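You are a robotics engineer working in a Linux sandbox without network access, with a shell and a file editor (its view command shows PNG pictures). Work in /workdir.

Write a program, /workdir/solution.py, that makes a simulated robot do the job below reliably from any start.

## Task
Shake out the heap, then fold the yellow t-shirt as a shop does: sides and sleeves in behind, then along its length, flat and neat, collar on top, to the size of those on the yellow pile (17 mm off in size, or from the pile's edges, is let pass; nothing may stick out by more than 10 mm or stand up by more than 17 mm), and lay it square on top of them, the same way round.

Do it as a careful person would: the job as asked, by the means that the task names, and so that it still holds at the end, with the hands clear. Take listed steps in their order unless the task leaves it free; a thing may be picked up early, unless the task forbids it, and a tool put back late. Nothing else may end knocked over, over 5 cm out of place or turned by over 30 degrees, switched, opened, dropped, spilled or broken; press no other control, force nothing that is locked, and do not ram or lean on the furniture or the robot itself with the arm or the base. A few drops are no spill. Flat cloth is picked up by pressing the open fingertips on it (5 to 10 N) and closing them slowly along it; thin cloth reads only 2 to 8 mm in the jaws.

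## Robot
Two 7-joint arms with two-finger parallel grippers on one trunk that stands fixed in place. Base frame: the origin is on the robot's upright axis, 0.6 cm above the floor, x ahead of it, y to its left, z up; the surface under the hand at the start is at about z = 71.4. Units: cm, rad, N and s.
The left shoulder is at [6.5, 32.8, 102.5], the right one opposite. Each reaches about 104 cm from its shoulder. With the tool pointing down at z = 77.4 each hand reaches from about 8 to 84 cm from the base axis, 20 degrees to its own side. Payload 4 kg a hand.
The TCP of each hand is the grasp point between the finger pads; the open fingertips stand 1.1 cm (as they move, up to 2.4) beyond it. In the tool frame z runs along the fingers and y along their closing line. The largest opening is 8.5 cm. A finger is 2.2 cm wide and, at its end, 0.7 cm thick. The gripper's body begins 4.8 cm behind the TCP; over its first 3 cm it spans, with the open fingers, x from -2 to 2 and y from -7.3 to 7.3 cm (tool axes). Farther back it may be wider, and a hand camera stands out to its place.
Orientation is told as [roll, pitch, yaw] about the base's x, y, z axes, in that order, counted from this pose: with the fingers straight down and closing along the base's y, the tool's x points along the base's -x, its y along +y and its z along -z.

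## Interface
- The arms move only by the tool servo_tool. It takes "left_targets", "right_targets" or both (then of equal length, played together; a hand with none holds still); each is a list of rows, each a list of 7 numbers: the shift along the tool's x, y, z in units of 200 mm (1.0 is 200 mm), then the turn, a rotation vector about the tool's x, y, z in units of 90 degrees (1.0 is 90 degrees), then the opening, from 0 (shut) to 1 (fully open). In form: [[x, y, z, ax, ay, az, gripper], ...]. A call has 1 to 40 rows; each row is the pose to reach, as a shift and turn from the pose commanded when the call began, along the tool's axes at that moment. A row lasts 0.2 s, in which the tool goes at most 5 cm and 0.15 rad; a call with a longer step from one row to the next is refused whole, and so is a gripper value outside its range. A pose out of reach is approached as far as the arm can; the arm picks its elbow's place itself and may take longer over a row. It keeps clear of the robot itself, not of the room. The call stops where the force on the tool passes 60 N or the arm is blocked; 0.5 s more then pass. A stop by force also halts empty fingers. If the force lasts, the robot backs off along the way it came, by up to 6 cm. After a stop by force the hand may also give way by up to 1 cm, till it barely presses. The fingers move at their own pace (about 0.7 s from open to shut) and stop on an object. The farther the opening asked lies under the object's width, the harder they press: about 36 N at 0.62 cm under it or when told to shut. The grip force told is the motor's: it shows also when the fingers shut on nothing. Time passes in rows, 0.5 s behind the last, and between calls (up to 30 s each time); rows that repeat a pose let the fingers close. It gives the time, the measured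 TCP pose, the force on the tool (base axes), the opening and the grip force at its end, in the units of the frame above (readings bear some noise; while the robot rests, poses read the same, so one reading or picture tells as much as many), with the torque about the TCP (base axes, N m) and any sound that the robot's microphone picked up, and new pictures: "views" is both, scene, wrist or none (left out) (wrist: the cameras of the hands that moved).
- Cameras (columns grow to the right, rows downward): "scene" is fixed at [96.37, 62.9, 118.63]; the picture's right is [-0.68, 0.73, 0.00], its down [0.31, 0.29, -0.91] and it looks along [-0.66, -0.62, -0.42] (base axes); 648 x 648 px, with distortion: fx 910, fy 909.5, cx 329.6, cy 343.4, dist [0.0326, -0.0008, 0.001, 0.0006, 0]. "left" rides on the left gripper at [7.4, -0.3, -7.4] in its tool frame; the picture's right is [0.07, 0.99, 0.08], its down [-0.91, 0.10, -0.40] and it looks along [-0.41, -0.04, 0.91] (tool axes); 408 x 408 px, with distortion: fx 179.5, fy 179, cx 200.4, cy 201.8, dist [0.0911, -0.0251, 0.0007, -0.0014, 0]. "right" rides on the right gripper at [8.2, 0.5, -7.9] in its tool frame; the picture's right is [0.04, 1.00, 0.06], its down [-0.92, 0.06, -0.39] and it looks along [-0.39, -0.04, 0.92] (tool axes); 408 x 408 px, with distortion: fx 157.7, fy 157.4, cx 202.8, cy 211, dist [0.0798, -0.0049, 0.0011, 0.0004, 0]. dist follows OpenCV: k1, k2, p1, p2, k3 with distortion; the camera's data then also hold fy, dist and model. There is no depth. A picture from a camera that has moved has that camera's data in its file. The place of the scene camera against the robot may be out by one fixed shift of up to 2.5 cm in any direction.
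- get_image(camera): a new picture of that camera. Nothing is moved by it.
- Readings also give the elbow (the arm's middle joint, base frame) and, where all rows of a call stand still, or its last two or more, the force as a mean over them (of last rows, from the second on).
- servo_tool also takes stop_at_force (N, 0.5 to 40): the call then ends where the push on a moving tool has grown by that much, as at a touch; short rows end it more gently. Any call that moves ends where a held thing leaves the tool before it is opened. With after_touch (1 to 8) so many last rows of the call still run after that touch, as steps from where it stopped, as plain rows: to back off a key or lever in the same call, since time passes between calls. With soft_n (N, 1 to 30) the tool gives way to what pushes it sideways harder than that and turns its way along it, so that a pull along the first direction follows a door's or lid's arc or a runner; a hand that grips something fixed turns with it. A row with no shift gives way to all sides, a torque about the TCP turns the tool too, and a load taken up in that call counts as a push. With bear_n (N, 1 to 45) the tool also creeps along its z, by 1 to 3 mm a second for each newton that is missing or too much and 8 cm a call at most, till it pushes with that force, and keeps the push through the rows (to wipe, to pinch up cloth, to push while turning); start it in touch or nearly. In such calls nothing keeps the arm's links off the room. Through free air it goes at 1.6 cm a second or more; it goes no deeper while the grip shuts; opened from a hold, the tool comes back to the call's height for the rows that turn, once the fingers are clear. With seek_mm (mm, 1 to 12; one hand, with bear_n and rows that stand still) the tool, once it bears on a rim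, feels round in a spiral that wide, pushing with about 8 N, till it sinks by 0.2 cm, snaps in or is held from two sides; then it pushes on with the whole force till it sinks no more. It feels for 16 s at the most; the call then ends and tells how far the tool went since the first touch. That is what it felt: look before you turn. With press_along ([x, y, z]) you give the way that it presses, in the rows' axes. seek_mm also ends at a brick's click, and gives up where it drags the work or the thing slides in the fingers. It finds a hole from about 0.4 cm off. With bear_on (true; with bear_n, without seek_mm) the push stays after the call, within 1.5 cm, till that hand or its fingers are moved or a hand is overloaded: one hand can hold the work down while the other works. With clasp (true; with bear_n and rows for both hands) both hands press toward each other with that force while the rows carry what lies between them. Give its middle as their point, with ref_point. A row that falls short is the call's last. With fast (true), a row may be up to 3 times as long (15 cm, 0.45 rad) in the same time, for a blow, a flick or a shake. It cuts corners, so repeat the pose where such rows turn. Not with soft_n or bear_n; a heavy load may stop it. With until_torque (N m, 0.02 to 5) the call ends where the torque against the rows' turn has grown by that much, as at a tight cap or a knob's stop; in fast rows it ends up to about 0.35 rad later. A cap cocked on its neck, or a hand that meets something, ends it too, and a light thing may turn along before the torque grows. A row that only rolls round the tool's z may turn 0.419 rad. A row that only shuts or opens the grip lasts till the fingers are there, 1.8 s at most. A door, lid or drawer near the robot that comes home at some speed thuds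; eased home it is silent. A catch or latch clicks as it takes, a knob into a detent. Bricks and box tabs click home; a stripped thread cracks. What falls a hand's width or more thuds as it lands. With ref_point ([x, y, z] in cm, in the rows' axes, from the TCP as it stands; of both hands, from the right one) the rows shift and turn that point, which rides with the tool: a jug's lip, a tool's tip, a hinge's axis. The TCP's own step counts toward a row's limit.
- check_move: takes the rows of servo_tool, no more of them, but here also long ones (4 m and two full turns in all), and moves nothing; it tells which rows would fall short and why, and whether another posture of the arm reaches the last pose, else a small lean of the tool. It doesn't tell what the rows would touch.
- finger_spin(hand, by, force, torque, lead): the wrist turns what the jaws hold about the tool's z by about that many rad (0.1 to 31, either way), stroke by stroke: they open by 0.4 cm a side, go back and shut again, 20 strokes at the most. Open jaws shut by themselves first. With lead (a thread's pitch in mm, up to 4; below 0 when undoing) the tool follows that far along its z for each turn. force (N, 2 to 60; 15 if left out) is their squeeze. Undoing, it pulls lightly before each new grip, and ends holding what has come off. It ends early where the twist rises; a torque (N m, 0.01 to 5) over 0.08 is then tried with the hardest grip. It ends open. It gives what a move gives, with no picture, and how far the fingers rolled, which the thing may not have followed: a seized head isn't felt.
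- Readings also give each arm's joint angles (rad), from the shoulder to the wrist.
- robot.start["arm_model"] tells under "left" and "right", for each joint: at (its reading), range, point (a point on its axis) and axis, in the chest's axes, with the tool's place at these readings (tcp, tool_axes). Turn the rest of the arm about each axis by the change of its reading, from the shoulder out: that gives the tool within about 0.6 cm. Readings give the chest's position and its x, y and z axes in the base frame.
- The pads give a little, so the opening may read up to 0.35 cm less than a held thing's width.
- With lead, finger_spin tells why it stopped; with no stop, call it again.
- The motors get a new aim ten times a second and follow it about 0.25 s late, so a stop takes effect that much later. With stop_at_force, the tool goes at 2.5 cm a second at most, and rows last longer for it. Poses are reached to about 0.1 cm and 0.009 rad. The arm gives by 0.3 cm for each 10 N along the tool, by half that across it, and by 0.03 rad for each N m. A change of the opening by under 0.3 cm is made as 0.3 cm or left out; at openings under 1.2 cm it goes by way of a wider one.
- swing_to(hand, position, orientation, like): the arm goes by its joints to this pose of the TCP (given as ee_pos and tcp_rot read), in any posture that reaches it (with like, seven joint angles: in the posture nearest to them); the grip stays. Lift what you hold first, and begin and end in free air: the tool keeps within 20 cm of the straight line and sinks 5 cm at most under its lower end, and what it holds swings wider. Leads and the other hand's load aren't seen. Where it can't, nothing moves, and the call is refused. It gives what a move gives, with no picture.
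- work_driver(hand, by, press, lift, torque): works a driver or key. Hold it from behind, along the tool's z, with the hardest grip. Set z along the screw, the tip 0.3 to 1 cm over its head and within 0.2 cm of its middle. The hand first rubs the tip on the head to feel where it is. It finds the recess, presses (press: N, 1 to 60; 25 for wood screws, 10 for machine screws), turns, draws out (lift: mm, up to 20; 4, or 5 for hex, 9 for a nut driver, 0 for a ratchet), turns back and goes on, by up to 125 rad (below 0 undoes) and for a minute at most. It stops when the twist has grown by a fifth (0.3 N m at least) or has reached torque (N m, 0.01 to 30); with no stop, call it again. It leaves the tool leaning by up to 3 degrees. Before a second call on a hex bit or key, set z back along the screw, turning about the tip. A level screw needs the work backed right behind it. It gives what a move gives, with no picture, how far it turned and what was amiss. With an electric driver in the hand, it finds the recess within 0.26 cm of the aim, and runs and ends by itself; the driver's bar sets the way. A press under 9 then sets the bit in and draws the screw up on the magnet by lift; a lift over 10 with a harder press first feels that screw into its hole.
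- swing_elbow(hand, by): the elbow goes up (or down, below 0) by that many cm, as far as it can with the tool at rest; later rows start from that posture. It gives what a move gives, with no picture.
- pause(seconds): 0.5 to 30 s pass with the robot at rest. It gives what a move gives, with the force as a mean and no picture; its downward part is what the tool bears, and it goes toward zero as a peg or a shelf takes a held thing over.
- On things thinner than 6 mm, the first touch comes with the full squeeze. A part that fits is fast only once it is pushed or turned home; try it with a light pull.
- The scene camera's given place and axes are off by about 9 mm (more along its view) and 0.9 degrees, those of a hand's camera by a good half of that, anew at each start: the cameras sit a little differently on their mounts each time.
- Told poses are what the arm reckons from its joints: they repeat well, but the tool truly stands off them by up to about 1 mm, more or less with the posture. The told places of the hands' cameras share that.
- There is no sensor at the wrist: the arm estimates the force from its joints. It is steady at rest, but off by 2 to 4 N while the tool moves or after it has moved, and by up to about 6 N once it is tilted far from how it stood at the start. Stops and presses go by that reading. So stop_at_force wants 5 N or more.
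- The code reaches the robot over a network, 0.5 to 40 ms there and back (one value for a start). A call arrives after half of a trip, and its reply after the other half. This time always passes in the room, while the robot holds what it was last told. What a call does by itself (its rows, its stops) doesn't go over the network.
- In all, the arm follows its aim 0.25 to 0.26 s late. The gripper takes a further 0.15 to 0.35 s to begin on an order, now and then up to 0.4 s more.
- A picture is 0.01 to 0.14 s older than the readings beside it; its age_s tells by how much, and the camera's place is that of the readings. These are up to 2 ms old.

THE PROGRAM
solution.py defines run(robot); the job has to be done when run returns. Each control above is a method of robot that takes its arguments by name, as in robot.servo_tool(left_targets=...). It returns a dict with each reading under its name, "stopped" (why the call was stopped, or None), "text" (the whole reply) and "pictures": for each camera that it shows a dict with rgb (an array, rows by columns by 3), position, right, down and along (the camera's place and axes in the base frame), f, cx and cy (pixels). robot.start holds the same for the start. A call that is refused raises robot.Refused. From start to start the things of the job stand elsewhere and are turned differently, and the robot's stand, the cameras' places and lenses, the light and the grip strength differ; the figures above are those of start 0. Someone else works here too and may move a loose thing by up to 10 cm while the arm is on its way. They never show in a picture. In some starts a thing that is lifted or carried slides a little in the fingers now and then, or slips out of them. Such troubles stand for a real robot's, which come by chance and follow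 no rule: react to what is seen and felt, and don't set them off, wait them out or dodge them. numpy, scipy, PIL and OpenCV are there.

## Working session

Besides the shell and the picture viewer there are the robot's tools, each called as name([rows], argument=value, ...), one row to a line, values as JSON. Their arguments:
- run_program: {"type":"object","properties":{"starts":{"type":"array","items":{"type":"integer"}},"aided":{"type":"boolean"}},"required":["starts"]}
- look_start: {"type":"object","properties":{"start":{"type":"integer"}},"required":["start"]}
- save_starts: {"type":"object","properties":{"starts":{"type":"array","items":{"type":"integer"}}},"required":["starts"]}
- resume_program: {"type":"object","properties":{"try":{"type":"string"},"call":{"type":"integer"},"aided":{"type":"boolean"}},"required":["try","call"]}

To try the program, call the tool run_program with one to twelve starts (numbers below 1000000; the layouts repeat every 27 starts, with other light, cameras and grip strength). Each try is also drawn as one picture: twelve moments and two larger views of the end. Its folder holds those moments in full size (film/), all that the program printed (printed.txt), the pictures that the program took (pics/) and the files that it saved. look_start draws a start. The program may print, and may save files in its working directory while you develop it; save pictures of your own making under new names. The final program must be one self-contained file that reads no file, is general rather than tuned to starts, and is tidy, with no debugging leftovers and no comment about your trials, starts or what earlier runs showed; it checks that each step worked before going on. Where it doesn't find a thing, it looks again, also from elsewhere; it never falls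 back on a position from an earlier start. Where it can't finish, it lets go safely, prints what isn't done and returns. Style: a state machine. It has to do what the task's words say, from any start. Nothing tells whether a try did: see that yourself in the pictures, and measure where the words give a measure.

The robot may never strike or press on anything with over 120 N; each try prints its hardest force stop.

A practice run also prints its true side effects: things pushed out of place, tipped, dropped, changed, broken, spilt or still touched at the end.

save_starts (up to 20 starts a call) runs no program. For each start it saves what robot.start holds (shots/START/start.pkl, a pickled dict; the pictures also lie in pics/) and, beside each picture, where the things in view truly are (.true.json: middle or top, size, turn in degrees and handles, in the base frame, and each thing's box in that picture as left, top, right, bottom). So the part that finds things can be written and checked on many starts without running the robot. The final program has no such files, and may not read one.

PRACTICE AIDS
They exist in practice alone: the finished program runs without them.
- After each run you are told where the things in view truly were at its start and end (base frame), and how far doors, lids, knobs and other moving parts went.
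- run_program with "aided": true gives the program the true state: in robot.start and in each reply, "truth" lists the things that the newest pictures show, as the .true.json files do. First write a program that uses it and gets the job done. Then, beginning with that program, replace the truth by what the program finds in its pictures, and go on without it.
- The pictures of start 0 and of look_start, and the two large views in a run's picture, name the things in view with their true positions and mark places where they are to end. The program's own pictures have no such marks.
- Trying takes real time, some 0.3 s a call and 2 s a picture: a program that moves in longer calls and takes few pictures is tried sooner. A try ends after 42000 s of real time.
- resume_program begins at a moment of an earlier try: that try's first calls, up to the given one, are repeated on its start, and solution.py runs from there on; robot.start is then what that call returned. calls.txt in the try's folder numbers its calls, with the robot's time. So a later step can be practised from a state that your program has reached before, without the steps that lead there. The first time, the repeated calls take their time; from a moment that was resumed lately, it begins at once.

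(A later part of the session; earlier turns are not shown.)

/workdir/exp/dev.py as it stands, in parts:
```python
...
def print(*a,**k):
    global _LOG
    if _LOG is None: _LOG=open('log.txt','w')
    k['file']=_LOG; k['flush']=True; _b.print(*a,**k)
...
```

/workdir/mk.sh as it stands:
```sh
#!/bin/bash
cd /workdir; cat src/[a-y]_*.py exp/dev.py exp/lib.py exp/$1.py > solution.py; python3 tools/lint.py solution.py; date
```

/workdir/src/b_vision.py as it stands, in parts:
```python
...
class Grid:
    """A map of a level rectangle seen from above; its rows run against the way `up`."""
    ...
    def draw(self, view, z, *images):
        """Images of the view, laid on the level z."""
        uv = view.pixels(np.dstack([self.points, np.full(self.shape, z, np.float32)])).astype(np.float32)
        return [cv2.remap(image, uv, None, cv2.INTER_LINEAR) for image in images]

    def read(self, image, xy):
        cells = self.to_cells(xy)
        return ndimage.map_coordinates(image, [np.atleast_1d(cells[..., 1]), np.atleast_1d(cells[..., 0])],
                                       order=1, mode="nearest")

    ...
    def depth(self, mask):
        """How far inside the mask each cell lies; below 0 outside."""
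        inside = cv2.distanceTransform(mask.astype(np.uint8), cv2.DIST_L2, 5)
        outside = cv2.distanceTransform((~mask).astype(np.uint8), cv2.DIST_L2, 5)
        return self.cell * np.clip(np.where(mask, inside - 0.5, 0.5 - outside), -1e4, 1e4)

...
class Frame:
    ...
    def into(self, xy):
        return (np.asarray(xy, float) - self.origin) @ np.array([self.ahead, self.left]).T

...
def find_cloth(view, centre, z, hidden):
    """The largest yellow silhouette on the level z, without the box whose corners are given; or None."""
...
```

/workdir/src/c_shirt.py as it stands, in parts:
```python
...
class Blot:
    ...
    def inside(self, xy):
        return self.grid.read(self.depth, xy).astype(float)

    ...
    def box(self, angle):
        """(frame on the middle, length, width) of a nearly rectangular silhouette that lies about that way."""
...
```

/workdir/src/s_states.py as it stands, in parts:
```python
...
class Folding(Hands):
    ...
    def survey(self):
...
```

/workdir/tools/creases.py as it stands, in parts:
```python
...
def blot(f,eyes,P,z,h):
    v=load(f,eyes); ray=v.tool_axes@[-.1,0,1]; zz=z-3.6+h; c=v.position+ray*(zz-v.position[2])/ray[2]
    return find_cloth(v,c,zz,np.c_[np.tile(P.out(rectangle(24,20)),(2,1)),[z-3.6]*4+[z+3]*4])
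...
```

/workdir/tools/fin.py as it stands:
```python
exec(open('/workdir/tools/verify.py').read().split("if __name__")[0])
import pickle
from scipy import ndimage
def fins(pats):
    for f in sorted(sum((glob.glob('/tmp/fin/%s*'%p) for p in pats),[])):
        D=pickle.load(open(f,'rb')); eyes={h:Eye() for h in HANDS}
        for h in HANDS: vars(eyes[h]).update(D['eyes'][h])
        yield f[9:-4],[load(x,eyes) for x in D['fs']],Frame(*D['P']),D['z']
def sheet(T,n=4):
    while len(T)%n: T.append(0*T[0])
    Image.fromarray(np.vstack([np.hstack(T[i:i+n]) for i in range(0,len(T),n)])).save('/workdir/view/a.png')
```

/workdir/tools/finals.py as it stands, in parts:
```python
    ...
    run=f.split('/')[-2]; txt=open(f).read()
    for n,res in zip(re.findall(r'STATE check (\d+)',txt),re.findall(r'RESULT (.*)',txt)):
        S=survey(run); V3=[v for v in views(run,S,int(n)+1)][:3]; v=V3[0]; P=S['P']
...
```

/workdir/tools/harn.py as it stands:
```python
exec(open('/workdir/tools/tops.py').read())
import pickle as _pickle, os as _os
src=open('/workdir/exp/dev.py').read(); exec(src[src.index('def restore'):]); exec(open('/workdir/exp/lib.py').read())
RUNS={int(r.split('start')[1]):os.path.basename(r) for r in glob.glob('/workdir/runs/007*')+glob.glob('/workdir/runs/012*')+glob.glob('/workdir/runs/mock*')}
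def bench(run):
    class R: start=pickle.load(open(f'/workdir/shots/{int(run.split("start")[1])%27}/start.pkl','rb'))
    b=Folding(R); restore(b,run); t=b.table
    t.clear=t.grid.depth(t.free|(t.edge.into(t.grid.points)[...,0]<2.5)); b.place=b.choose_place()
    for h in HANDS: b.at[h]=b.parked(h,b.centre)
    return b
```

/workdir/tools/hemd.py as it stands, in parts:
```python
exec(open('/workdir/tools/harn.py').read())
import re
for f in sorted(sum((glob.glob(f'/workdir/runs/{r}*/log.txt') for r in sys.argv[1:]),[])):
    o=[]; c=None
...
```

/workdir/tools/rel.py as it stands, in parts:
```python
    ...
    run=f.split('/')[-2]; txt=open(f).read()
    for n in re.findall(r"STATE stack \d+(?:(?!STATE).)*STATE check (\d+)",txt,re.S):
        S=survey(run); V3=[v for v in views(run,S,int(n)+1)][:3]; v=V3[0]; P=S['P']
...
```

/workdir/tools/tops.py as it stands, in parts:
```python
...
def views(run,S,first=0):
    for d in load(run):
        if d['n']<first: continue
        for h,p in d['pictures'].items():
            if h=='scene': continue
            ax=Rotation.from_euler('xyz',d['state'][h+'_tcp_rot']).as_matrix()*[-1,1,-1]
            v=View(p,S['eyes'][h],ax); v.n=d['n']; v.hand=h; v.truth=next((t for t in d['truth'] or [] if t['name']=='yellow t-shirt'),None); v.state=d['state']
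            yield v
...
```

View /workdir/view/a.png

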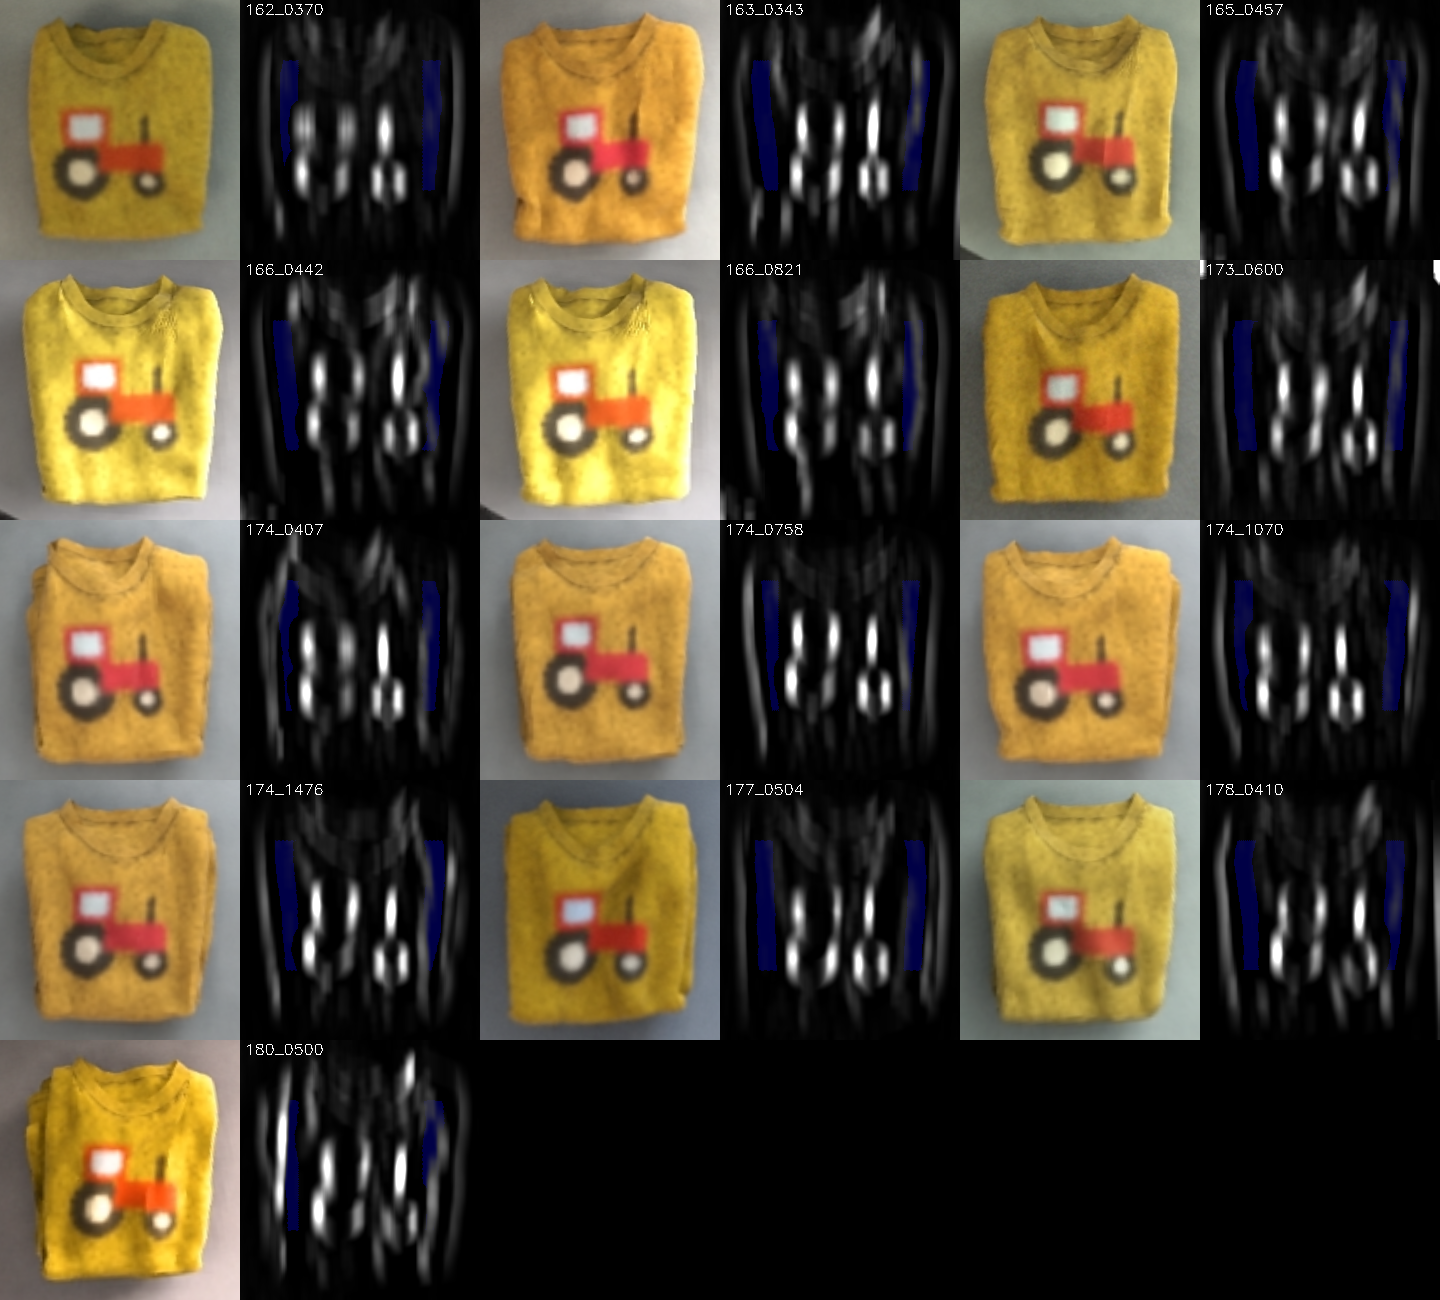

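```bash
cd /workdir && cat >> src/b_vision.py <<'E'


def layers_beside(views, blot, frame, z, darkness):
    """How far lower layers lie out beside a folded shirt's flanks, by furrows of that darkness between them."""
    grid = Grid(frame.origin, (14, 24), 0.1, frame.angle)
    shades = [grid.draw(view, z, view.logs[..., 1])[0] for view in views]
    dark = [cv2.dilate(cv2.morphologyEx(s, cv2.MORPH_BLACKHAT, np.ones((1, 13))), np.ones((1, 3))) for s in shades]
    dark = cv2.blur(np.mean(dark, 0), (1, 30))
    furrows = grid.points[(dark > darkness) & (dark == cv2.dilate(dark, np.ones((1, 13))))]
    off_print = blot.grid.read(blot.grid.depth(blot.inked), furrows) < -1.2
    return blot.inside(furrows)[off_print & (np.abs(frame.into(furrows)[:, 1]) > 6.2)].max(initial=0)
E
./mk.sh f2; cat > /tmp/h.py <<'E'
exec(open('/workdir/tools/fin.py').read())
s=open('/workdir/src/b_vision.py').read(); exec(s[s.index('def layers_beside'):])
for n,V,P,z in fins(['1']):
    B=find_cloth(V[0],P.origin,z+2,None); t,*size=B.box(P.angle)
    print(n,[round(float(layers_beside(V,B,t,z+2.8,k)),1) for k in(.12,.14,.16,.2,.3)])
E
python3 /tmp/h.py; cat > /tmp/f.py <<'E'
exec(open('/workdir/tools/harn.py').read())
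import re
T=[]; seen=set()
for f in sorted(sum((glob.glob(f'/workdir/runs/{r}*/log.txt') for r in sys.argv[1:]),[])):
    run=f.split('/')[-2]; txt=open(f).read()
    for n,res in list(zip(re.findall(r'STATE check (\d+)',txt),re.findall(r'RESULT (.*)',txt)))[:1]:
        S=survey(run); V3=list(views(run,S,int(n)+1))[:3]; P=S['P']; z=S['pile_z']
        if len(V3)<3: continue
        B=find_cloth(V3[0],P.origin,z+2,None); t,*size=B.box(P.angle)
        r=[round(float(layers_beside(V3,B,t,z+2.8,k)),1) for k in(.12,.14,.16,.2,.3)]; print(run,r)
        im=Grid(t.origin,(26.01,24.01),.1,t.angle).draw(V3[0],z+2.8,V3[0].rgb)[0]; im=np.clip(im*(170/np.median(im[...,0])),0,255).astype('u1')
        cv2.putText(im,run[9:]+' '+' '.join(map(str,r)),(4,12),0,.45,(0,0,0),1); T.append(im)
sheet(T,6)
E
python3 /tmp/f.py 024 025 026
```

```text
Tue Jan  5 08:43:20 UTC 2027
162_0370 [0.0, 0.0, 0.0, 0.0, 0.0]
163_0343 [3.7, 2.5, 0.0, 0.0, 0.0]
164_0364 [0.0, 0.0, 0.0, 0.0, 0.0]
165_0457 [0.0, 0.0, 0.0, 0.0, 0.0]
166_0442 [3.2, 0.0, 0.0, 0.0, 0.0]
166_0821 [0.0, 0.0, 0.0, 0.0, 0.0]
167_0386 [0.0, 0.0, 0.0, 0.0, 0.0]
168_1247 [0.0, 0.0, 0.0, 0.0, 0.0]
169_0431 [0.0, 0.0, 0.0, 0.0, 0.0]
170_0309 [0.0, 0.0, 0.0, 0.0, 0.0]
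170_0651 [0.0, 0.0, 0.0, 0.0, 0.0]
171_0306 [0.0, 0.0, 0.0, 0.0, 0.0]
172_0369 [0.0, 0.0, 0.0, 0.0, 0.0]
173_0600 [0.0, 0.0, 0.0, 0.0, 0.0]
174_0407 [0.0, 0.0, 0.0, 0.0, 0.0]
174_0758 [0.2, 0.2, 0.0, 0.0, 0.0]
174_1070 [0.8, 0.8, 0.7, 0.0, 0.0]
174_1476 [0.7, 0.7, 0.6, 0.0, 0.0]
175_0522 [0.0, 0.0, 0.0, 0.0, 0.0]
176_0728 [0.0, 0.0, 0.0, 0.0, 0.0]
177_0504 [0.0, 0.0, 0.0, 0.0, 0.0]
178_0410 [0.0, 0.0, 0.0, 0.0, 0.0]
179_0357 [0.0, 0.0, 0.0, 0.0, 0.0]
180_0500 [1.8, 1.8, 1.8, 1.8, 1.8]
181_0585 [0.0, 0.0, 0.0, 0.0, 0.0]
182_0728 [0.0, 0.0, 0.0, 0.0, 0.0]
183_0308 [0.0, 0.0, 0.0, 0.0, 0.0]
184_0443 [0.0, 0.0, 0.0, 0.0, 0.0]
185_0644 [0.0, 0.0, 0.0, 0.0, 0.0]
024_start100 [1.9, 1.7, 0.0, 0.0, 0.0]
024_start101 [0.0, 0.0, 0.0, 0.0, 0.0]
024_start81 [0.0, 0.0, 0.0, 0.0, 0.0]
024_start83 [0.0, 0.0, 0.0, 0.0, 0.0]
024_start88 [1.4, 1.4, 1.4, 1.4, 1.4]
024_start89 [0.4, 0.0, 0.0, 0.0, 0.0]
024_start91 [0.0, 0.0, 0.0, 0.0, 0.0]
024_start93 [2.1, 2.1, 2.1, 2.1, 1.7]
024_start95 [0.0, 0.0, 0.0, 0.0, 0.0]
024_start96 [0.9, 0.0, 0.0, 0.0, 0.0]
025_start109 [1.9, 1.9, 1.8, 0.0, 0.0]
025_start113 [0.6, 0.0, 0.0, 0.0, 0.0]
025_start119 [2.2, 0.0, 0.0, 0.0, 0.0]
025_start120 [1.0, 1.0, 0.0, 0.0, 0.0]
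025_start124 [0.0, 0.0, 0.0, 0.0, 0.0]
025_start125 [1.8, 1.8, 1.8, 1.8, 1.6]
025_start126 [0.0, 0.0, 0.0, 0.0, 0.0]
025_start129 [2.1, 2.0, 2.0, 2.0, 0.0]
025_start131 [0.0, 0.0, 0.0, 0.0, 0.0]
025_start132 [0.0, 0.0, 0.0, 0.0, 0.0]
025_start134 [0.0, 0.0, 0.0, 0.0, 0.0]
026_start135 [0.0, 0.0, 0.0, 0.0, 0.0]
026_start141 [0.0, 0.0, 0.0, 0.0, 0.0]
026_start144 [0.0, 0.0, 0.0, 0.0, 0.0]
026_start148 [0.0, 0.0, 0.0, 0.0, 0.0]
026_start154 [0.0, 0.0, 0.0, 0.0, 0.0]
026_start155 [0.0, 0.0, 0.0, 0.0, 0.0]
026_start157 [0.0, 0.0, 0.0, 0.0, 0.0]
```

View /workdir/view/a.png

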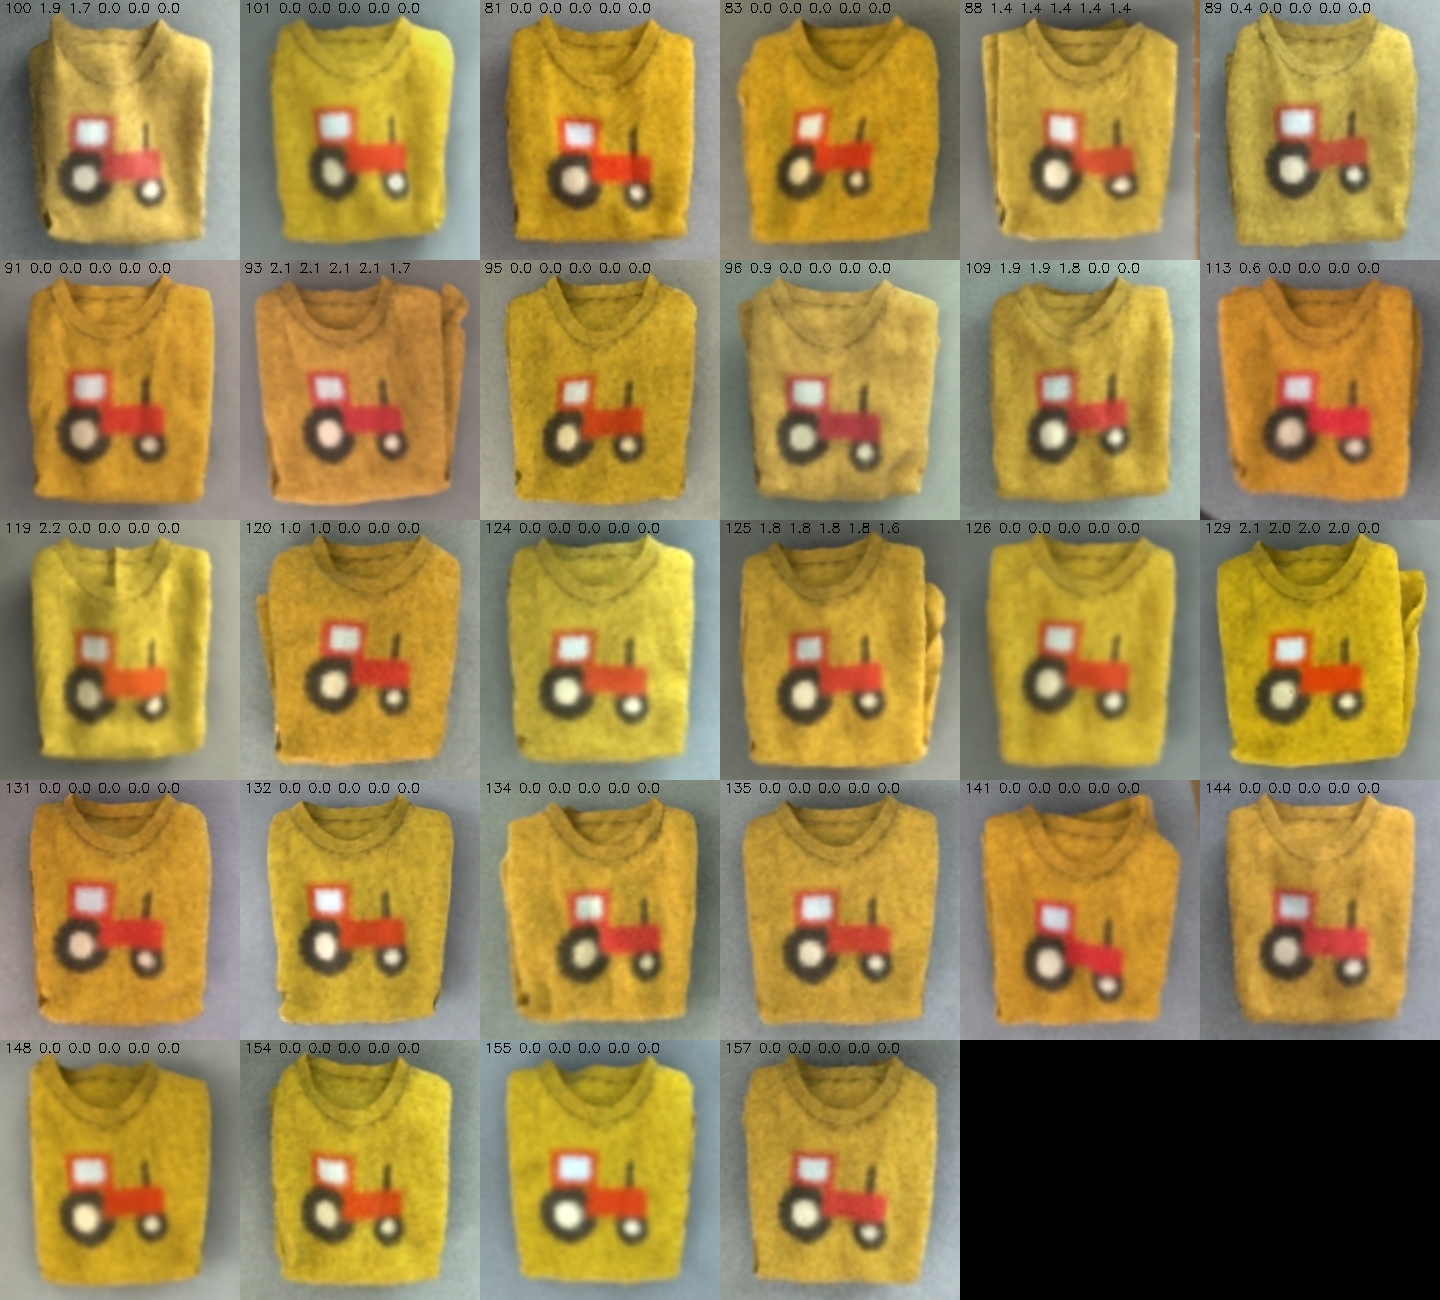

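```bash
cd /workdir && cat src/s_states.py
```

```text
# ---------------------------------------------------------------- the job

FOLDED = np.array([22.9, 18.7])           # length and width of a shirt on the pile
FOLDED_PRINT = np.array([-3.0, 0.8])      # the middle of its print
PRINT_TO_COLLAR = np.array([13.3, 14.1])  # from there to the nape, and to the collar's tips
PACKET = np.array([21.6, 17.5])           # its size as it shows before it is laid there
PACKET_LEEWAY = np.array([2.2, 1.8])
CURL = np.array([0.05, 0.65])             # how far outside a side's crease the fold is aimed, at its two ends
HEM_SHORT = 2.3                           # how far short of the collar's tips the hem is to end
SWERVE = 0.015                            # by which the folded shirt turns as it settles on the pile
HEM_BITE, END_BITE = 2.5, 3.2             # how far in a corner of the hem, and its folded end, are pinched
OFF_SIZE, STICK_OUT, STAND_UP = 1.7, 1.0, 1.7       # what the task lets pass
STRICT_TILL = 1200.0                      # till then, only three quarters of that are let pass
LAST_BEGINNING = 2400.0                   # after that, the job isn't begun anew
MOST_TROUBLES = 20
UNFOLDED = "the shirt isn't folded and on the pile"


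def blend(a, b, share, turn):
    """The frame that share of the way from a to b, which differ by that turn."""
    return Frame(a.origin + share * (b.origin - a.origin), a.angle + share * turn)


def arc(xy, crease, land):
    """The course that folds a held point over a crease (a frame on it that points the way of the fold)."""
    radius = -crease.into(xy)[0]
    return [Stop(xy + crease.ahead * radius * (t + (1 - np.cos(np.pi * t)) / 2),
                 np.sin(np.pi * t) * (0.8 * radius + 0.3) + land * t, over=t) for t in np.arange(1, 7) / 6]


class Folding(Hands):
    """The state machine. Each state is a method that gives the next state, or None at the end."""

    def __init__(self, robot):
        super().__init__(robot)
        self.place = None         # where the shirt is to lie flat, front down
        self.blot = None          # the cloth as last seen
        self.shirt = None         # the shirt's own frame as last seen
        self.laid = None          # the frame between the hands that have just laid it on the table
        self.corners = []         # (tip, way inward) of the two corners to take next
        self.shaken = False
        self.hem_lays = 0         # how often it has been laid by its hem since it was last shaken out
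        self.face_up = True
        self.troubles = 0
        self.undone = UNFOLDED    # what is still amiss, or None

    def work(self, state):
        """Runs the states; after a step that fails, the shirt is put down and looked at anew."""
        beginnings = (self.pick_up, self.pick_up_by_sleeve, self.lift_by_tips, self.take_back)
        while state:
            print(f"{self.reading['time']:5.0f} s: {state.__name__}")
            mark(self, state)  #DEV
            try:
                state = state()
            except Exception as trouble:
                print(f"         {trouble}")
                if not isinstance(trouble, Trouble): print(_tb.format_exc())  #DEV
                self.troubles += 1
                if state == self.finish:
                    return
                state = self.finish if self.troubles > MOST_TROUBLES else self.recover if self.place else self.survey
            if state in beginnings and self.reading["time"] > LAST_BEGINNING:
                state = self.finish

    # -- seeing the cloth

    def look(self, xy=None, span=54.0, height=0.3, hand=None, park=True):
        """Finds the cloth in a picture that takes in so much of the table round a place."""
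        xy = self.place.out((21, 0)) if xy is None else xy
        near = self.nearer_hand(xy)
        for h, wider in ((hand, 0), (hand, 8)) if hand else ((near, 0), (other(near), 0), (near, 10)):
            turn = np.clip(wrap(self.table.edge.angle - self.arm[h].bearing(xy)), -0.6, 0.6)
            view = self.overlook(h, xy, span + wider, turn, park)
            if view is None:
                continue
            self.follow_pile(view, 2.5)
            pile = np.c_[np.tile(self.pile.out(rectangle(24, 20)), (2, 1)), [self.z] * 4 + [self.pile_z + 3] * 4]
            self.blot = find_cloth(view, self.centre, self.z + height, pile)
            if self.blot:
                if park: snap(self)  #DEV
                return self.blot
        raise Trouble("the shirt wasn't seen")

    def look_closely(self, xy):
        """Three pictures of a place from different sides, the first from above."""
        near = self.nearer_hand(xy)
        for hand, wider in ((near, 0), (other(near), 0), (near, 8)):
            views = [self.overlook(hand, xy, span + wider, aside=aside)
                     for span, aside in ((44, 0), (36, 0.2), (36, -0.2))]
            if all(views):
                return views
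        raise Trouble("a place can't be looked at")

    def is_face_up(self, flat):
        """Whether the front of the shirt's lower part faces up; as believed where that can't be seen."""
        if self.blot.grid.area(self.blot.inked) < 3:
            return self.face_up and not flat
        return self.blot.grid.area(self.blot.wheels) > 0.8

    def showing(self, rim):
        """These points of the shirt's rim as they show from above, where the collar droops over the edge."""
        drooping = np.maximum(-3.0 - self.table.edge.into(self.shirt.out(rim))[:, 0], 0)
        return rim - np.outer(drooping, (1, 0))

    def find_laid_hem(self, laid):
        """Tells whether the hem's corners show about where they have just been laid."""
        self.shirt = laid
        for _ in range(2):
            (a, _), (b, _) = self.corners = [self.blot.corner(self.shirt, xy) for xy in HEM_CORNERS]
            self.shirt = Frame((a + b) / 2, angle_of(across(b - a)))
        return np.linalg.norm(laid.into([a, b]) - HEM_CORNERS, axis=1).max() < 9 and 24 < np.linalg.norm(a - b) < 36

    # -- states

    def survey(self):
        self.look_round()
        self.calibrate_cameras()
        heap = self.map_table()
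        self.touch_table(heap)
        self.place = self.choose_place()
        save_survey(self, heap)  #DEV
        return self.sort_out

    def choose_place(self):
        """The best place for the flat shirt: collar at the near edge, clear of things, hem in reach."""
        edge = self.table.edge

        def cost(place):
            rim = self.off_things(place.out(RIM))
            reach = max(np.linalg.norm(place.out((21, -21.5 * SIDE[h])) - self.arm[h].shoulder[:2]) for h in HANDS)
            ledge = edge.into(place.out([[41.6, 9.3], [41.6, -9.3]]))[:, 0].min()
            tight = np.maximum([3.5 - rim[RIM[:, 0] > 20].min(), 4 - rim[RIM[:, 0] < 20].min()], 0)
            return (np.sum(1.2 * tight + (0.4, 1.0) * tight ** 2) + 0.08 * max(0, reach - 62) ** 2
                    + 0.4 * max(0, -ledge) ** 2 + 0.3 * ledge + 20 * wrap(place.angle + np.pi - edge.angle) ** 2)

        middle = edge.into(self.centre)[1]
        choices = product(np.arange(39, 45, 0.5), np.arange(-12, 12.1, 0.5), np.arange(-0.2, 0.31, 0.1))
        return min((Frame(edge.out((v, middle + u)), edge.angle + np.pi + turn) for v, u, turn in choices), key=cost)

    def sort_out(self):
        """Looks how the shirt lies, and picks what brings it nearer to lying flat on its front."""
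        laid, self.laid = self.laid, None
        blot, pile = None, self.pile
        with suppress(Trouble):
            blot = self.look()
        if not blot or blot.area < 100:
            self.pile = pile      # a print that showed there may be the shirt's own
            return self.check
        if self.off_things(self.place.out(RIM)).min() < 1:
            self.place = self.choose_place()
        agreement, self.shirt = blot.hem()
        print('SEEN area %.0f hem %.2f ink %.1f/%.1f' % (blot.area, agreement, blot.grid.area(blot.inked), blot.grid.area(blot.wheels)))  #DEV
        if not self.shaken or blot.area < 500:
            return self.pick_up
        if laid is self.place and blot.area < 1120:
            return self.pick_up_by_sleeve if self.find_laid_hem(laid) else self.pick_up
        if agreement < 0.87:
            if laid is not self.place:
                return self.pick_corners(laid) if laid else self.pick_up
            self.face_up = self.is_face_up(True)
            return self.lift_by_hem if self.find_laid_hem(self.shirt if agreement > 0.6 else laid) else self.pick_up
        rim = self.showing(BODY_RIM)
        body = blot.fit(rim, self.shirt)
        spread_out, rolled = blot.agreement(rim, body) > 0.8, abs(body.into(self.shirt.origin)[0]) > 2.5
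        flat = spread_out and not rolled
        self.face_up = self.is_face_up(flat)
        if spread_out and rolled and laid is self.place and not self.face_up:
            return self.pick_up
        print('   flat %.2f wings %.1f up %s rolled %.1f off' % (blot.agreement(rim, body), blot.wings(body), self.face_up, body.into(self.shirt.origin)[0]), self.place.into(body.origin), np.degrees(wrap(body.angle - self.place.angle)))  #DEV
        placed = abs(wrap(body.angle - self.place.angle)) < 0.25 and np.linalg.norm(body.origin - self.place.origin) < 5
        if self.face_up or not flat or not placed:
            self.corners = [blot.corner(self.shirt, xy) for xy in HEM_CORNERS]
            return self.lift_by_hem
        self.shirt = body
        return self.fold_first_side if blot.wings(body) > 18 else self.pick_up

    def pick_corners(self, laid):
        """Picks the ends of a straight edge as long as the hem, or else those of the longest diagonal."""
        blot = self.blot
        x, y = laid.into(blot.outline).T
        ends = [blot.outline[np.argmax(x + side * y)] for side in (1, -1)]
        edges = [(end, tip) for end, tip in product(ends, blot.tips(2.5))
                 if 25 < np.linalg.norm(tip - end) < 34 and laid.into(tip)[0] < -15 and blot.bend(end, tip) < 1.85]
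        if edges:
            a, b = min(edges, key=lambda edge: blot.bend(*edge))
            if across(b - a) @ (blot.middle - a) < 0:
                a, b = b, a
            self.shirt = Frame((a + b) / 2, angle_of(across(b - a)))
            self.face_up = self.is_face_up(blot.area > 1250)
        else:
            diagonals = product(ends, blot.outline[x < x.min() + 2.5])
            a, b = max(diagonals, key=lambda pair: np.linalg.norm(pair[0] - pair[1]))
        self.corners = [(tip, blot.inward(tip)) for tip in (a, b)]
        print('PICK', bool(edges), laid.into(a), laid.into(b))  #DEV
        return self.lift_by_hem if edges else self.lift_by_tips if np.linalg.norm(a - b) > 40 else self.pick_up

    def pick_up(self):
        """Takes the shirt with one hand by the end that stands out most."""
        blot = self.blot
        tip = blot.outline[np.argmax(np.linalg.norm(blot.outline - blot.middle, axis=1)
                                     + 3 * np.minimum(self.table.grid.read(self.table.room, blot.outline), 6))]
        self.take(self.nearer_hand(tip), self.grip_at(tip, blot.inward(tip), 3.0, strict=0.3))
        return self.shake_out

    def pick_up_by_sleeve(self):
        """Takes only the upper sleeve of a shirt that lies flattened the wrong way, with its seams in the middle."""
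        middle = self.shirt.out((31, 0))
        grid = Grid(middle, (16, 28), 0.25, self.shirt.angle)
        heights = relief(self.look_closely(middle), grid, self.z + np.arange(0, 9, 0.1)) - self.z
        heights = ndimage.median_filter(heights, 7).ravel() * (self.blot.inside(grid.points).ravel() > 2)
        xy, hand = grid.points.reshape(-1, 2)[np.argmax(heights)], self.nearer_hand(middle)
        print('LUMP', xy, self.shirt.into(xy), heights.max())  #DEV
        grip = Grip(xy + 2.75 * self.shirt.left, self.shirt.left, 5.5, 0.1, 0.0)
        for _, p, _ in self.pinches(hand, grip, floor=max(heights.max() - 3, 1.2))[:1]:
            self.travel({hand: p, other(hand): self.parked(other(hand), xy)})
            self.carry({hand: changed(p, 4)}, {hand: p, "step": 1.5}, empty=True)
            self.let_go(hand, gap=0.0)
            snap(self)  #DEV
        return self.shake_out if self.holds(hand) else self.pick_up

    def take(self, hand, grip, park=True):
        for _, p, shut in self.pinches(hand, grip):
            if park or self.clearance({hand: p}) > 2:
                return self.pinch({hand: [p, shut]}, grip.thick, park)
        raise Trouble("the shirt can't be reached")

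    def shake_out(self):
        """Shakes the shirt from one hand, then from its lowest end, and takes the end that is lowest then."""
        hand = max(HANDS, key=self.holds)
        self.trail(hand)
        self.let_go(hand)
        self.go({hand: self.parked(hand, self.centre),
                 other(hand): self.raised(other(hand), self.at[other(hand)], self.z + 20)}, step=9)
        self.trail(other(hand))
        self.shaken, self.hem_lays = True, 0
        return self.spread

    def trail(self, hand):
        """Shakes the held shirt, trails it over the table, and takes its last end with the other hand."""
        line = Frame(self.place.out((22, 0)), self.table.edge.angle + SIDE[hand] * np.pi / 2)
        self.carry({hand: self.raised(hand, self.at[hand], self.z + 22)},
                   {hand: self.carrying(hand, line.out((-12, 0)), 58)}, step=9)
        self.shake(hand)
        self.carry({hand: self.carrying(hand, line.out((-14, 0)), 50)},
                   {hand: self.carrying(hand, line.out((23, 0)), 17)}, step=6)
        outline = self.look(line.out((-8, 0)), 40, 0.6, other(hand), park=False).outline
        away = outline - self.at[hand][:2]
        tip = outline[np.argmax(np.linalg.norm(away, axis=1) * (away @ line.ahead < 0)
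                                + 3 * np.minimum(self.off_things(outline), 1.5))]
        self.take(other(hand), self.grip_at(tip, self.blot.inward(tip), 3.0, strict=0.3), park=False)

    def lift_by_tips(self):
        """Takes the two corners that were picked, to spread the shirt between them."""
        edge = self.table.edge
        corners = sorted(self.corners, key=lambda corner: -corner[0] @ edge.left)
        grips = [self.grip_at(*corner, 2.6, strict=0.5) for corner in corners]
        turn = wrap(angle_of(edge.left) - angle_of(grips[0].xy - grips[1].xy))
        paths = self.plan(grips, [[Stop(g.xy, 20, turn, 0)] for g in grips], edge.ahead, HANDS)
        if not paths:
            return self.pick_up
        self.pinch(paths)
        return self.spread

    def spread(self):
        """Stretches and shakes the shirt between both hands, and draws it over the near edge onto the table."""
        span = (self.at["left"] - self.at["right"])[:3]
        start = Frame((self.at["left"] + self.at["right"]) / 2, angle_of(span) - np.pi / 2)
        edge = self.table.edge
        lane = Frame(edge.out((0, edge.into(self.place.out((22, 0)))[1])), edge.angle)
        turn, width = wrap(edge.angle - start.angle), np.linalg.norm(span) - 3
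        yaws = {h: self.at[h][YAW] for h in HANDS}

        def station(ahead, height, share=1.0, aside=0.0, narrower=0.0):
            frame = blend(start, Frame(lane.out((ahead, aside)), 0), share, turn)
            return self.carrying_pair(frame, width - narrower, height, {h: yaws[h] + share * turn for h in HANDS})

        def crowding(end):
            aside, narrower = end
            room = self.off_things(lane.out([[33, aside + s * (width - narrower) / 2] for s in (1, -1)]))
            return 4 * np.maximum(6.5 - room, 0).sum() + narrower + 0.7 * abs(aside)

        self.carry(*[station(6, 20 + 28 * share, share) for share in np.linspace(0, 1, 4)], step=8)
        self.shake(*HANDS)
        while width < 52 and (self.force("right") - self.force("left"))[:2] @ edge.left < 8:
            width += 2
            self.carry(station(6, 48))
        width -= 2
        print('WIDTH', width)  #DEV
        self.carry(station(6, 48))
        self.shake(*HANDS)
        aside, narrower = min(product(range(-7, 8), range(11)), key=crowding)
        print('END', aside, narrower)  #DEV
        self.carry(station(-6, 44, aside=aside), station(-3, 12, aside=aside), station(26, 10, aside=aside),
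                   station(33, 4, aside=aside, narrower=narrower))
        self.laid, self.face_up = Frame(lane.out((33, aside)), lane.angle), True
        self.let_go(*HANDS)
        return self.sort_out

    def hem_plan(self, hem, corners, goal, over, by_edge):
        """Paths that take the shirt by its hem's corners and lay it in the goal, turned over or not."""
        grips = [self.grip_at(*corner, HEM_BITE) for corner in corners]
        way = -1 if over else 1
        turn = wrap(angle_of(way * goal.ahead) - hem.angle)
        if abs(turn) > 2.3:
            return None
        inset = HEM_BITE / np.sqrt(2)
        back = self.table.edge.into(goal.origin)[0]
        laying = [(26, 48), (26, 36), (15, 18)]
        if by_edge:
            laying = [(back - 6, 48), (back + 5, 44), (back + 3, 12), (back / 2, 9)]
        laying = [(*s, 0.5) for s in laying] + [(inset + 5, 5, 0.2 + 0.6 * over), (inset, 0.8, over)]
        frames = [Frame(goal.out((x, 0)), hem.angle + turn) for x, _, _ in laying]
        start = Frame(hem.out((9, 0)), hem.angle)
        courses = []
        for side in (1, -1):
            held = (0, side * (HEM[1] - inset))
            courses.append([Stop(blend(start, frames[0], share, turn).out(held), height, share * turn)
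                            for share, height in ((0, 16), (0.25, 32), (0.6, 44))]
                           + [Stop(frame.out(held), height, turn, part)
                              for frame, (_, height, part) in zip(frames, laying)])
        return self.plan(grips, courses, hem.ahead)

    def lift_by_hem(self):
        """Lays the shirt on its front in its place; or sideways first, where the hands have to change corners."""
        goal = self.place
        paths = self.hem_plan(self.shirt, self.corners, goal, self.face_up, True)
        sign = SIDE[self.nearer_hand(self.centre)]
        for turn in sign * np.array([-1.5, -1.7, -1.9, 1.5, 1.3, 1.7, -1.3]):
            if not paths:
                goal = Frame(self.place.out((24, 0)) - 15 * heading(self.place.angle + turn), self.place.angle + turn)
                later = [(goal.out(xy), unit(goal.ahead - np.sign(xy[1]) * goal.left)) for xy in HEM_CORNERS]
                paths = (self.hem_plan(goal, later, self.place, False, True)
                         and self.hem_plan(self.shirt, self.corners, goal, self.face_up, False))
                print('SIDEWAYS', turn, bool(paths))  #DEV
        self.hem_lays += 1
        if not paths or self.hem_lays > 6:
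            return self.pick_up
        self.pinch(paths)
        self.follow(paths, 0, 4, step=8)
        if goal is self.place:
            self.shake(*HANDS)
        self.follow(paths, 4)
        self.laid, self.face_up = goal, False
        self.wipe_off({h: unit(np.sign(goal.into(self.at[h][:2])[1]) * goal.left - goal.ahead) for h in HANDS})
        return self.sort_out if goal is self.place else self.change_corners

    def change_corners(self):
        """Finds the corners of the hem that has been laid sideways, for the hands to take them the other way."""
        laid, self.laid = self.laid, None
        self.look()
        return self.lift_by_hem if self.find_laid_hem(laid) else self.sort_out

    def fold(self, grips, crease, landings):
        """Folds the gripped cloth over a crease, with a hand for each grip, and sets it down at these heights."""
        way = crease.ahead
        paths = self.plan(grips, [arc(g.xy, crease, land) for g, land in zip(grips, landings)], way)
        if not paths:
            raise Trouble("the fold is out of reach")
        self.pinch(paths, grips[0].thick)
        self.follow(paths, 0, 3, step=3.0)
        self.follow(paths, 3, step=3.0)
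        self.wipe_off({h: 2 * (g.inward @ way) * way - g.inward for h, g in zip(paths, grips)})

    def fold_side(self, side, line):
        """Folds in a side and its sleeve along a line of the shirt's frame."""
        shirt, blot, flip = self.shirt, self.blot, np.array([1, side])
        outward = side * shirt.left
        low, high = shirt.out(line) + np.outer(CURL, outward)
        corner, inward = blot.corner(shirt, HEM * flip)
        cuff = blot.farthest(outward, shirt.out(SLEEVE * flip), 7)
        slack = np.clip(SLEEVE[1] - 1.5 - side * shirt.into(cuff)[1], 0, 4)
        high = high - 0.3 * slack * outward
        grips = [self.grip_at(corner, unit(inward - 0.3 * outward), 3.5, giving_way=shirt.ahead),
                 self.grip_at(cuff, blot.inward(cuff), 3.0, strict=0.5)]
        self.fold(grips, Frame(low, angle_of(high - low) - side * np.pi / 2), (1.1, 1.3))

    def fold_first_side(self):
        """Folds in the side that is toward the pile."""
        self.fold_side(1, CREASE)
        rim = self.showing(RIM[(RIM[:, 1] < 6.5) & (RIM[:, 1] > -16)])
        self.shirt = self.look(self.shirt.out((21, 0)), height=0.5).fit(rim, self.shirt)
        print('SIDE', self.blot.agreement(rim, self.shirt), profile(self.blot, self.shirt, (2, 10, 20, 30, 38)))  #DEV
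        if self.blot.agreement(rim, self.shirt) < 0.7 or np.abs(self.blot.flank(self.shirt, CREASE) - CREASE).max() > 2:
            raise Trouble("the first side doesn't lie neatly")
        return self.fold_second_side

    def fold_second_side(self):
        """Folds in the other side, at the pile's width from the first crease."""
        self.fold_side(-1, self.blot.flank(self.shirt, CREASE) - CREASE * [0, 2])
        strip, length, width = self.look(self.shirt.out((21, 0)), height=0.9).box(self.shirt.angle)
        print('STRIP', length, width, self.blot.excess(strip, length, width), profile(self.blot, self.shirt, (2, 10, 20, 30, 38)))  #DEV
        if abs(width - CREASE[:, 1].sum()) > 2 or length < 40 or self.blot.excess(strip, length, width) > 2:
            raise Trouble("the second side doesn't lie neatly")
        return self.fold_length

    def end_grips(self, frame, aside, bite, gap, thick):
        """Grips through all layers on the rear end of a folded piece, so far to each side of its middle line."""
        grips = []
        for side in (1, -1):
            line = frame.out(np.linspace((-30, side * aside), (0, side * aside), 300))
            xy = line[np.argmax(self.blot.inside(line) > 0)] + bite * frame.ahead
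            grips.append(Grip(xy, unit(frame.ahead - 0.3 * side * frame.left), gap, 0.6, thick))
        return grips

    def fold_length(self):
        """Folds the hem onto the shoulders."""
        strip, _, width = self.blot.box(self.shirt.angle)
        grips = self.end_grips(strip, width / 2 - 3.6, END_BITE, 5.4, 0.35)
        hem = strip.into([grip.xy for grip in grips])[:, 0].mean() - END_BITE
        self.fold(grips, Frame(strip.out((hem + (COLLAR[0] - HEM_SHORT) / 2, 0)), strip.angle), (1.9, 1.9))
        self.shirt = Frame(strip.out((FOLDED[0] / 2, 0)), strip.angle)
        return self.stack

    def measure_fold(self):
        """Finds the folded shirt and checks its shape."""
        self.shirt, *size = self.look(self.shirt.origin, 42, 1.5).box(self.shirt.angle)
        print('PACKET', *size, self.blot.excess(self.shirt, *size), profile(self.blot, self.shirt, (-8, -4, 0, 4, 8)))  #DEV
        square = self.blot.excess(self.shirt, *size) < 1.2 and self.blot.area > 0.915 * np.prod(size)
        if not square or np.any(np.abs(size - PACKET) > PACKET_LEEWAY):
            raise Trouble("the fold isn't neat")

    def find_pile(self):
        for hand, distance in ((self.nearer_hand(self.pile.origin), 34), ("left", 50), ("right", 50)):
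            view = self.watch(hand, self.pile.origin, self.pile_z, distance)
            if view and self.follow_pile(view, 0.7):
                return
        raise Trouble("the pile wasn't seen")

    def stack(self):
        """Lifts the folded shirt by its fold, and draws it over the pile's far end onto the pile, front up."""
        self.find_pile()
        self.measure_fold()
        packet, pile = self.shirt, Frame(self.pile.origin, self.pile.angle + np.pi + SWERVE)
        grips = self.end_grips(packet, 4.9, 3.0, 4.8, 0.5)
        turn, top = wrap(pile.angle - packet.angle), self.pile_z - self.z
        held = packet.into([grip.xy for grip in grips])
        courses = []
        for x, y in held:
            lifting = (3, 7, 0.2), (10, 16, 0.4), (17, 25, 0.5)
            last = 8.1 + held[:, 0].mean() - x
            laying = (-15, 23, 0.5), (-15, 19, 0.5), (-3, 13, 0.65), (4, 6, 0.85), (last, 1.8, 1.0)
            courses.append([Stop(packet.out((x + ahead, y)), up, 0, over) for ahead, up, over in lifting]
                           + [Stop(pile.out((ahead, 1.07 * y)), top + up, turn, over) for ahead, up, over in laying])
        paths = self.plan(grips, courses, packet.ahead)
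        if not paths:
            raise Trouble("the pile is out of reach")
        self.pinch(paths, grips[0].thick)
        self.follow(paths, 0, 3, step=3.0)
        self.follow(paths, 3, 6, step=3.5)
        self.follow(paths, 6, step=2.0)
        self.wipe_off({h: unit(pile.ahead + 0.2 * s * pile.left) for h, s in zip(paths, (1, -1))}, 3.0)
        return self.check

    def check(self):
        """Measures whether the shirt lies flat and square on the pile, print up and the same way round."""
        views = self.look_closely(self.pile.origin)
        blot = find_cloth(views[0], self.pile.origin, self.pile_z + 2.0, None)
        grid = Grid(self.pile.origin, FOLDED - 3, 0.25, self.pile.angle)
        top = relief(views, grid, self.pile_z + np.arange(0, 8, 0.1))
        usual, highest = np.percentile(top - self.pile_z, [50, 97])
        if not blot or highest < 1.5:
            raise Trouble("the shirt wasn't seen")
        self.undone = "the shirt is on the pile, but not as neatly as asked"
        motif = self.pile.into(blot.grid.middle(blot.inked)) if blot.grid.area(blot.inked) > 35 else None
        if motif is None or np.linalg.norm(motif - FOLDED_PRINT) > 3:
            return self.take_back
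        x, y = self.pile.into(blot.outline).T
        peeping = np.percentile(x[(x > 0) & (np.abs(y) < 8)], [50, 100]) - motif[0] - PRINT_TO_COLLAR
        self.shirt, *size = blot.box(self.pile.angle)
        over, out, up = blot.excess(self.pile, *FOLDED), max(blot.excess(self.shirt, *size), *peeping), highest - usual
        print(f"         {size[0]:.1f} x {size[1]:.1f} cm, {over:.1f} over the pile's edges, "
              f"sticks out by {out:.1f}, stands up by {up:.1f}")
        print('RESULT', self.pile.into(self.shirt.origin), np.degrees(self.shirt.angle - self.pile.angle), *size, blot.excess(self.pile, *FOLDED), blot.excess(self.shirt, *size), 'HEIGHT', usual + self.pile_z - self.z, highest + self.pile_z - self.z, blot.grid.area(blot.inked), blot.inked.any() and self.pile.into(blot.grid.middle(blot.inked)), profile(blot, self.pile, (-8, -4, 0, 4, 8)))  #DEV
        off = max(*np.abs(size - FOLDED), np.ptp(y) - FOLDED[1], over)
        if max(off / OFF_SIZE, out / STICK_OUT, up / STAND_UP) > (0.75 if self.reading["time"] < STRICT_TILL else 0.95):
            return self.take_back
        self.undone = None
        return self.finish

    def take_back(self):
        """Takes a shirt that lies badly off the pile again."""
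        self.undone = UNFOLDED
        hand = self.nearer_hand(self.pile.origin)
        grip = Grip(self.pile.out((5, 0)), self.pile.ahead, 4.0, 0.0, 0.0)
        for _, p, shut in self.pinches(hand, grip, floor=self.pile_z - self.z + 1.5)[:1]:
            self.pinch({hand: [p, shut]})
        raise Trouble("the shirt didn't lie neatly on the pile")

    def recover(self):
        """Brings what the hands still hold over the middle of the table, and lets it go there."""
        hands = [h for h in HANDS if self.holds(h)]
        if hands:
            hand = hands[0]
            self.let_go(other(hand))
            self.go({h: self.raised(h, self.at[h], max(self.at[h][Z], self.z + 12)) for h in HANDS})
            self.travel({other(hand): self.parked(other(hand), self.centre)})
            self.go({hand: self.raised(hand, self.at[hand], self.z + 50)},
                    *({hand: self.carrying(hand, self.centre, height)} for height in (55, 10)), step=7)
        self.let_go(*HANDS)
        return self.sort_out

    def finish(self):
        """Lets go and takes the hands clear."""
        if any(self.holds(h) for h in HANDS):
            self.recover()
        if self.centre is not None:
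            self.travel({h: self.parked(h, self.centre) for h in HANDS})


def run(robot):
    job = Folding(robot)
    job.work(job.survey)
    print(f"Not done: {job.undone}." if job.undone else "Done: the shirt lies folded on the pile.")
```

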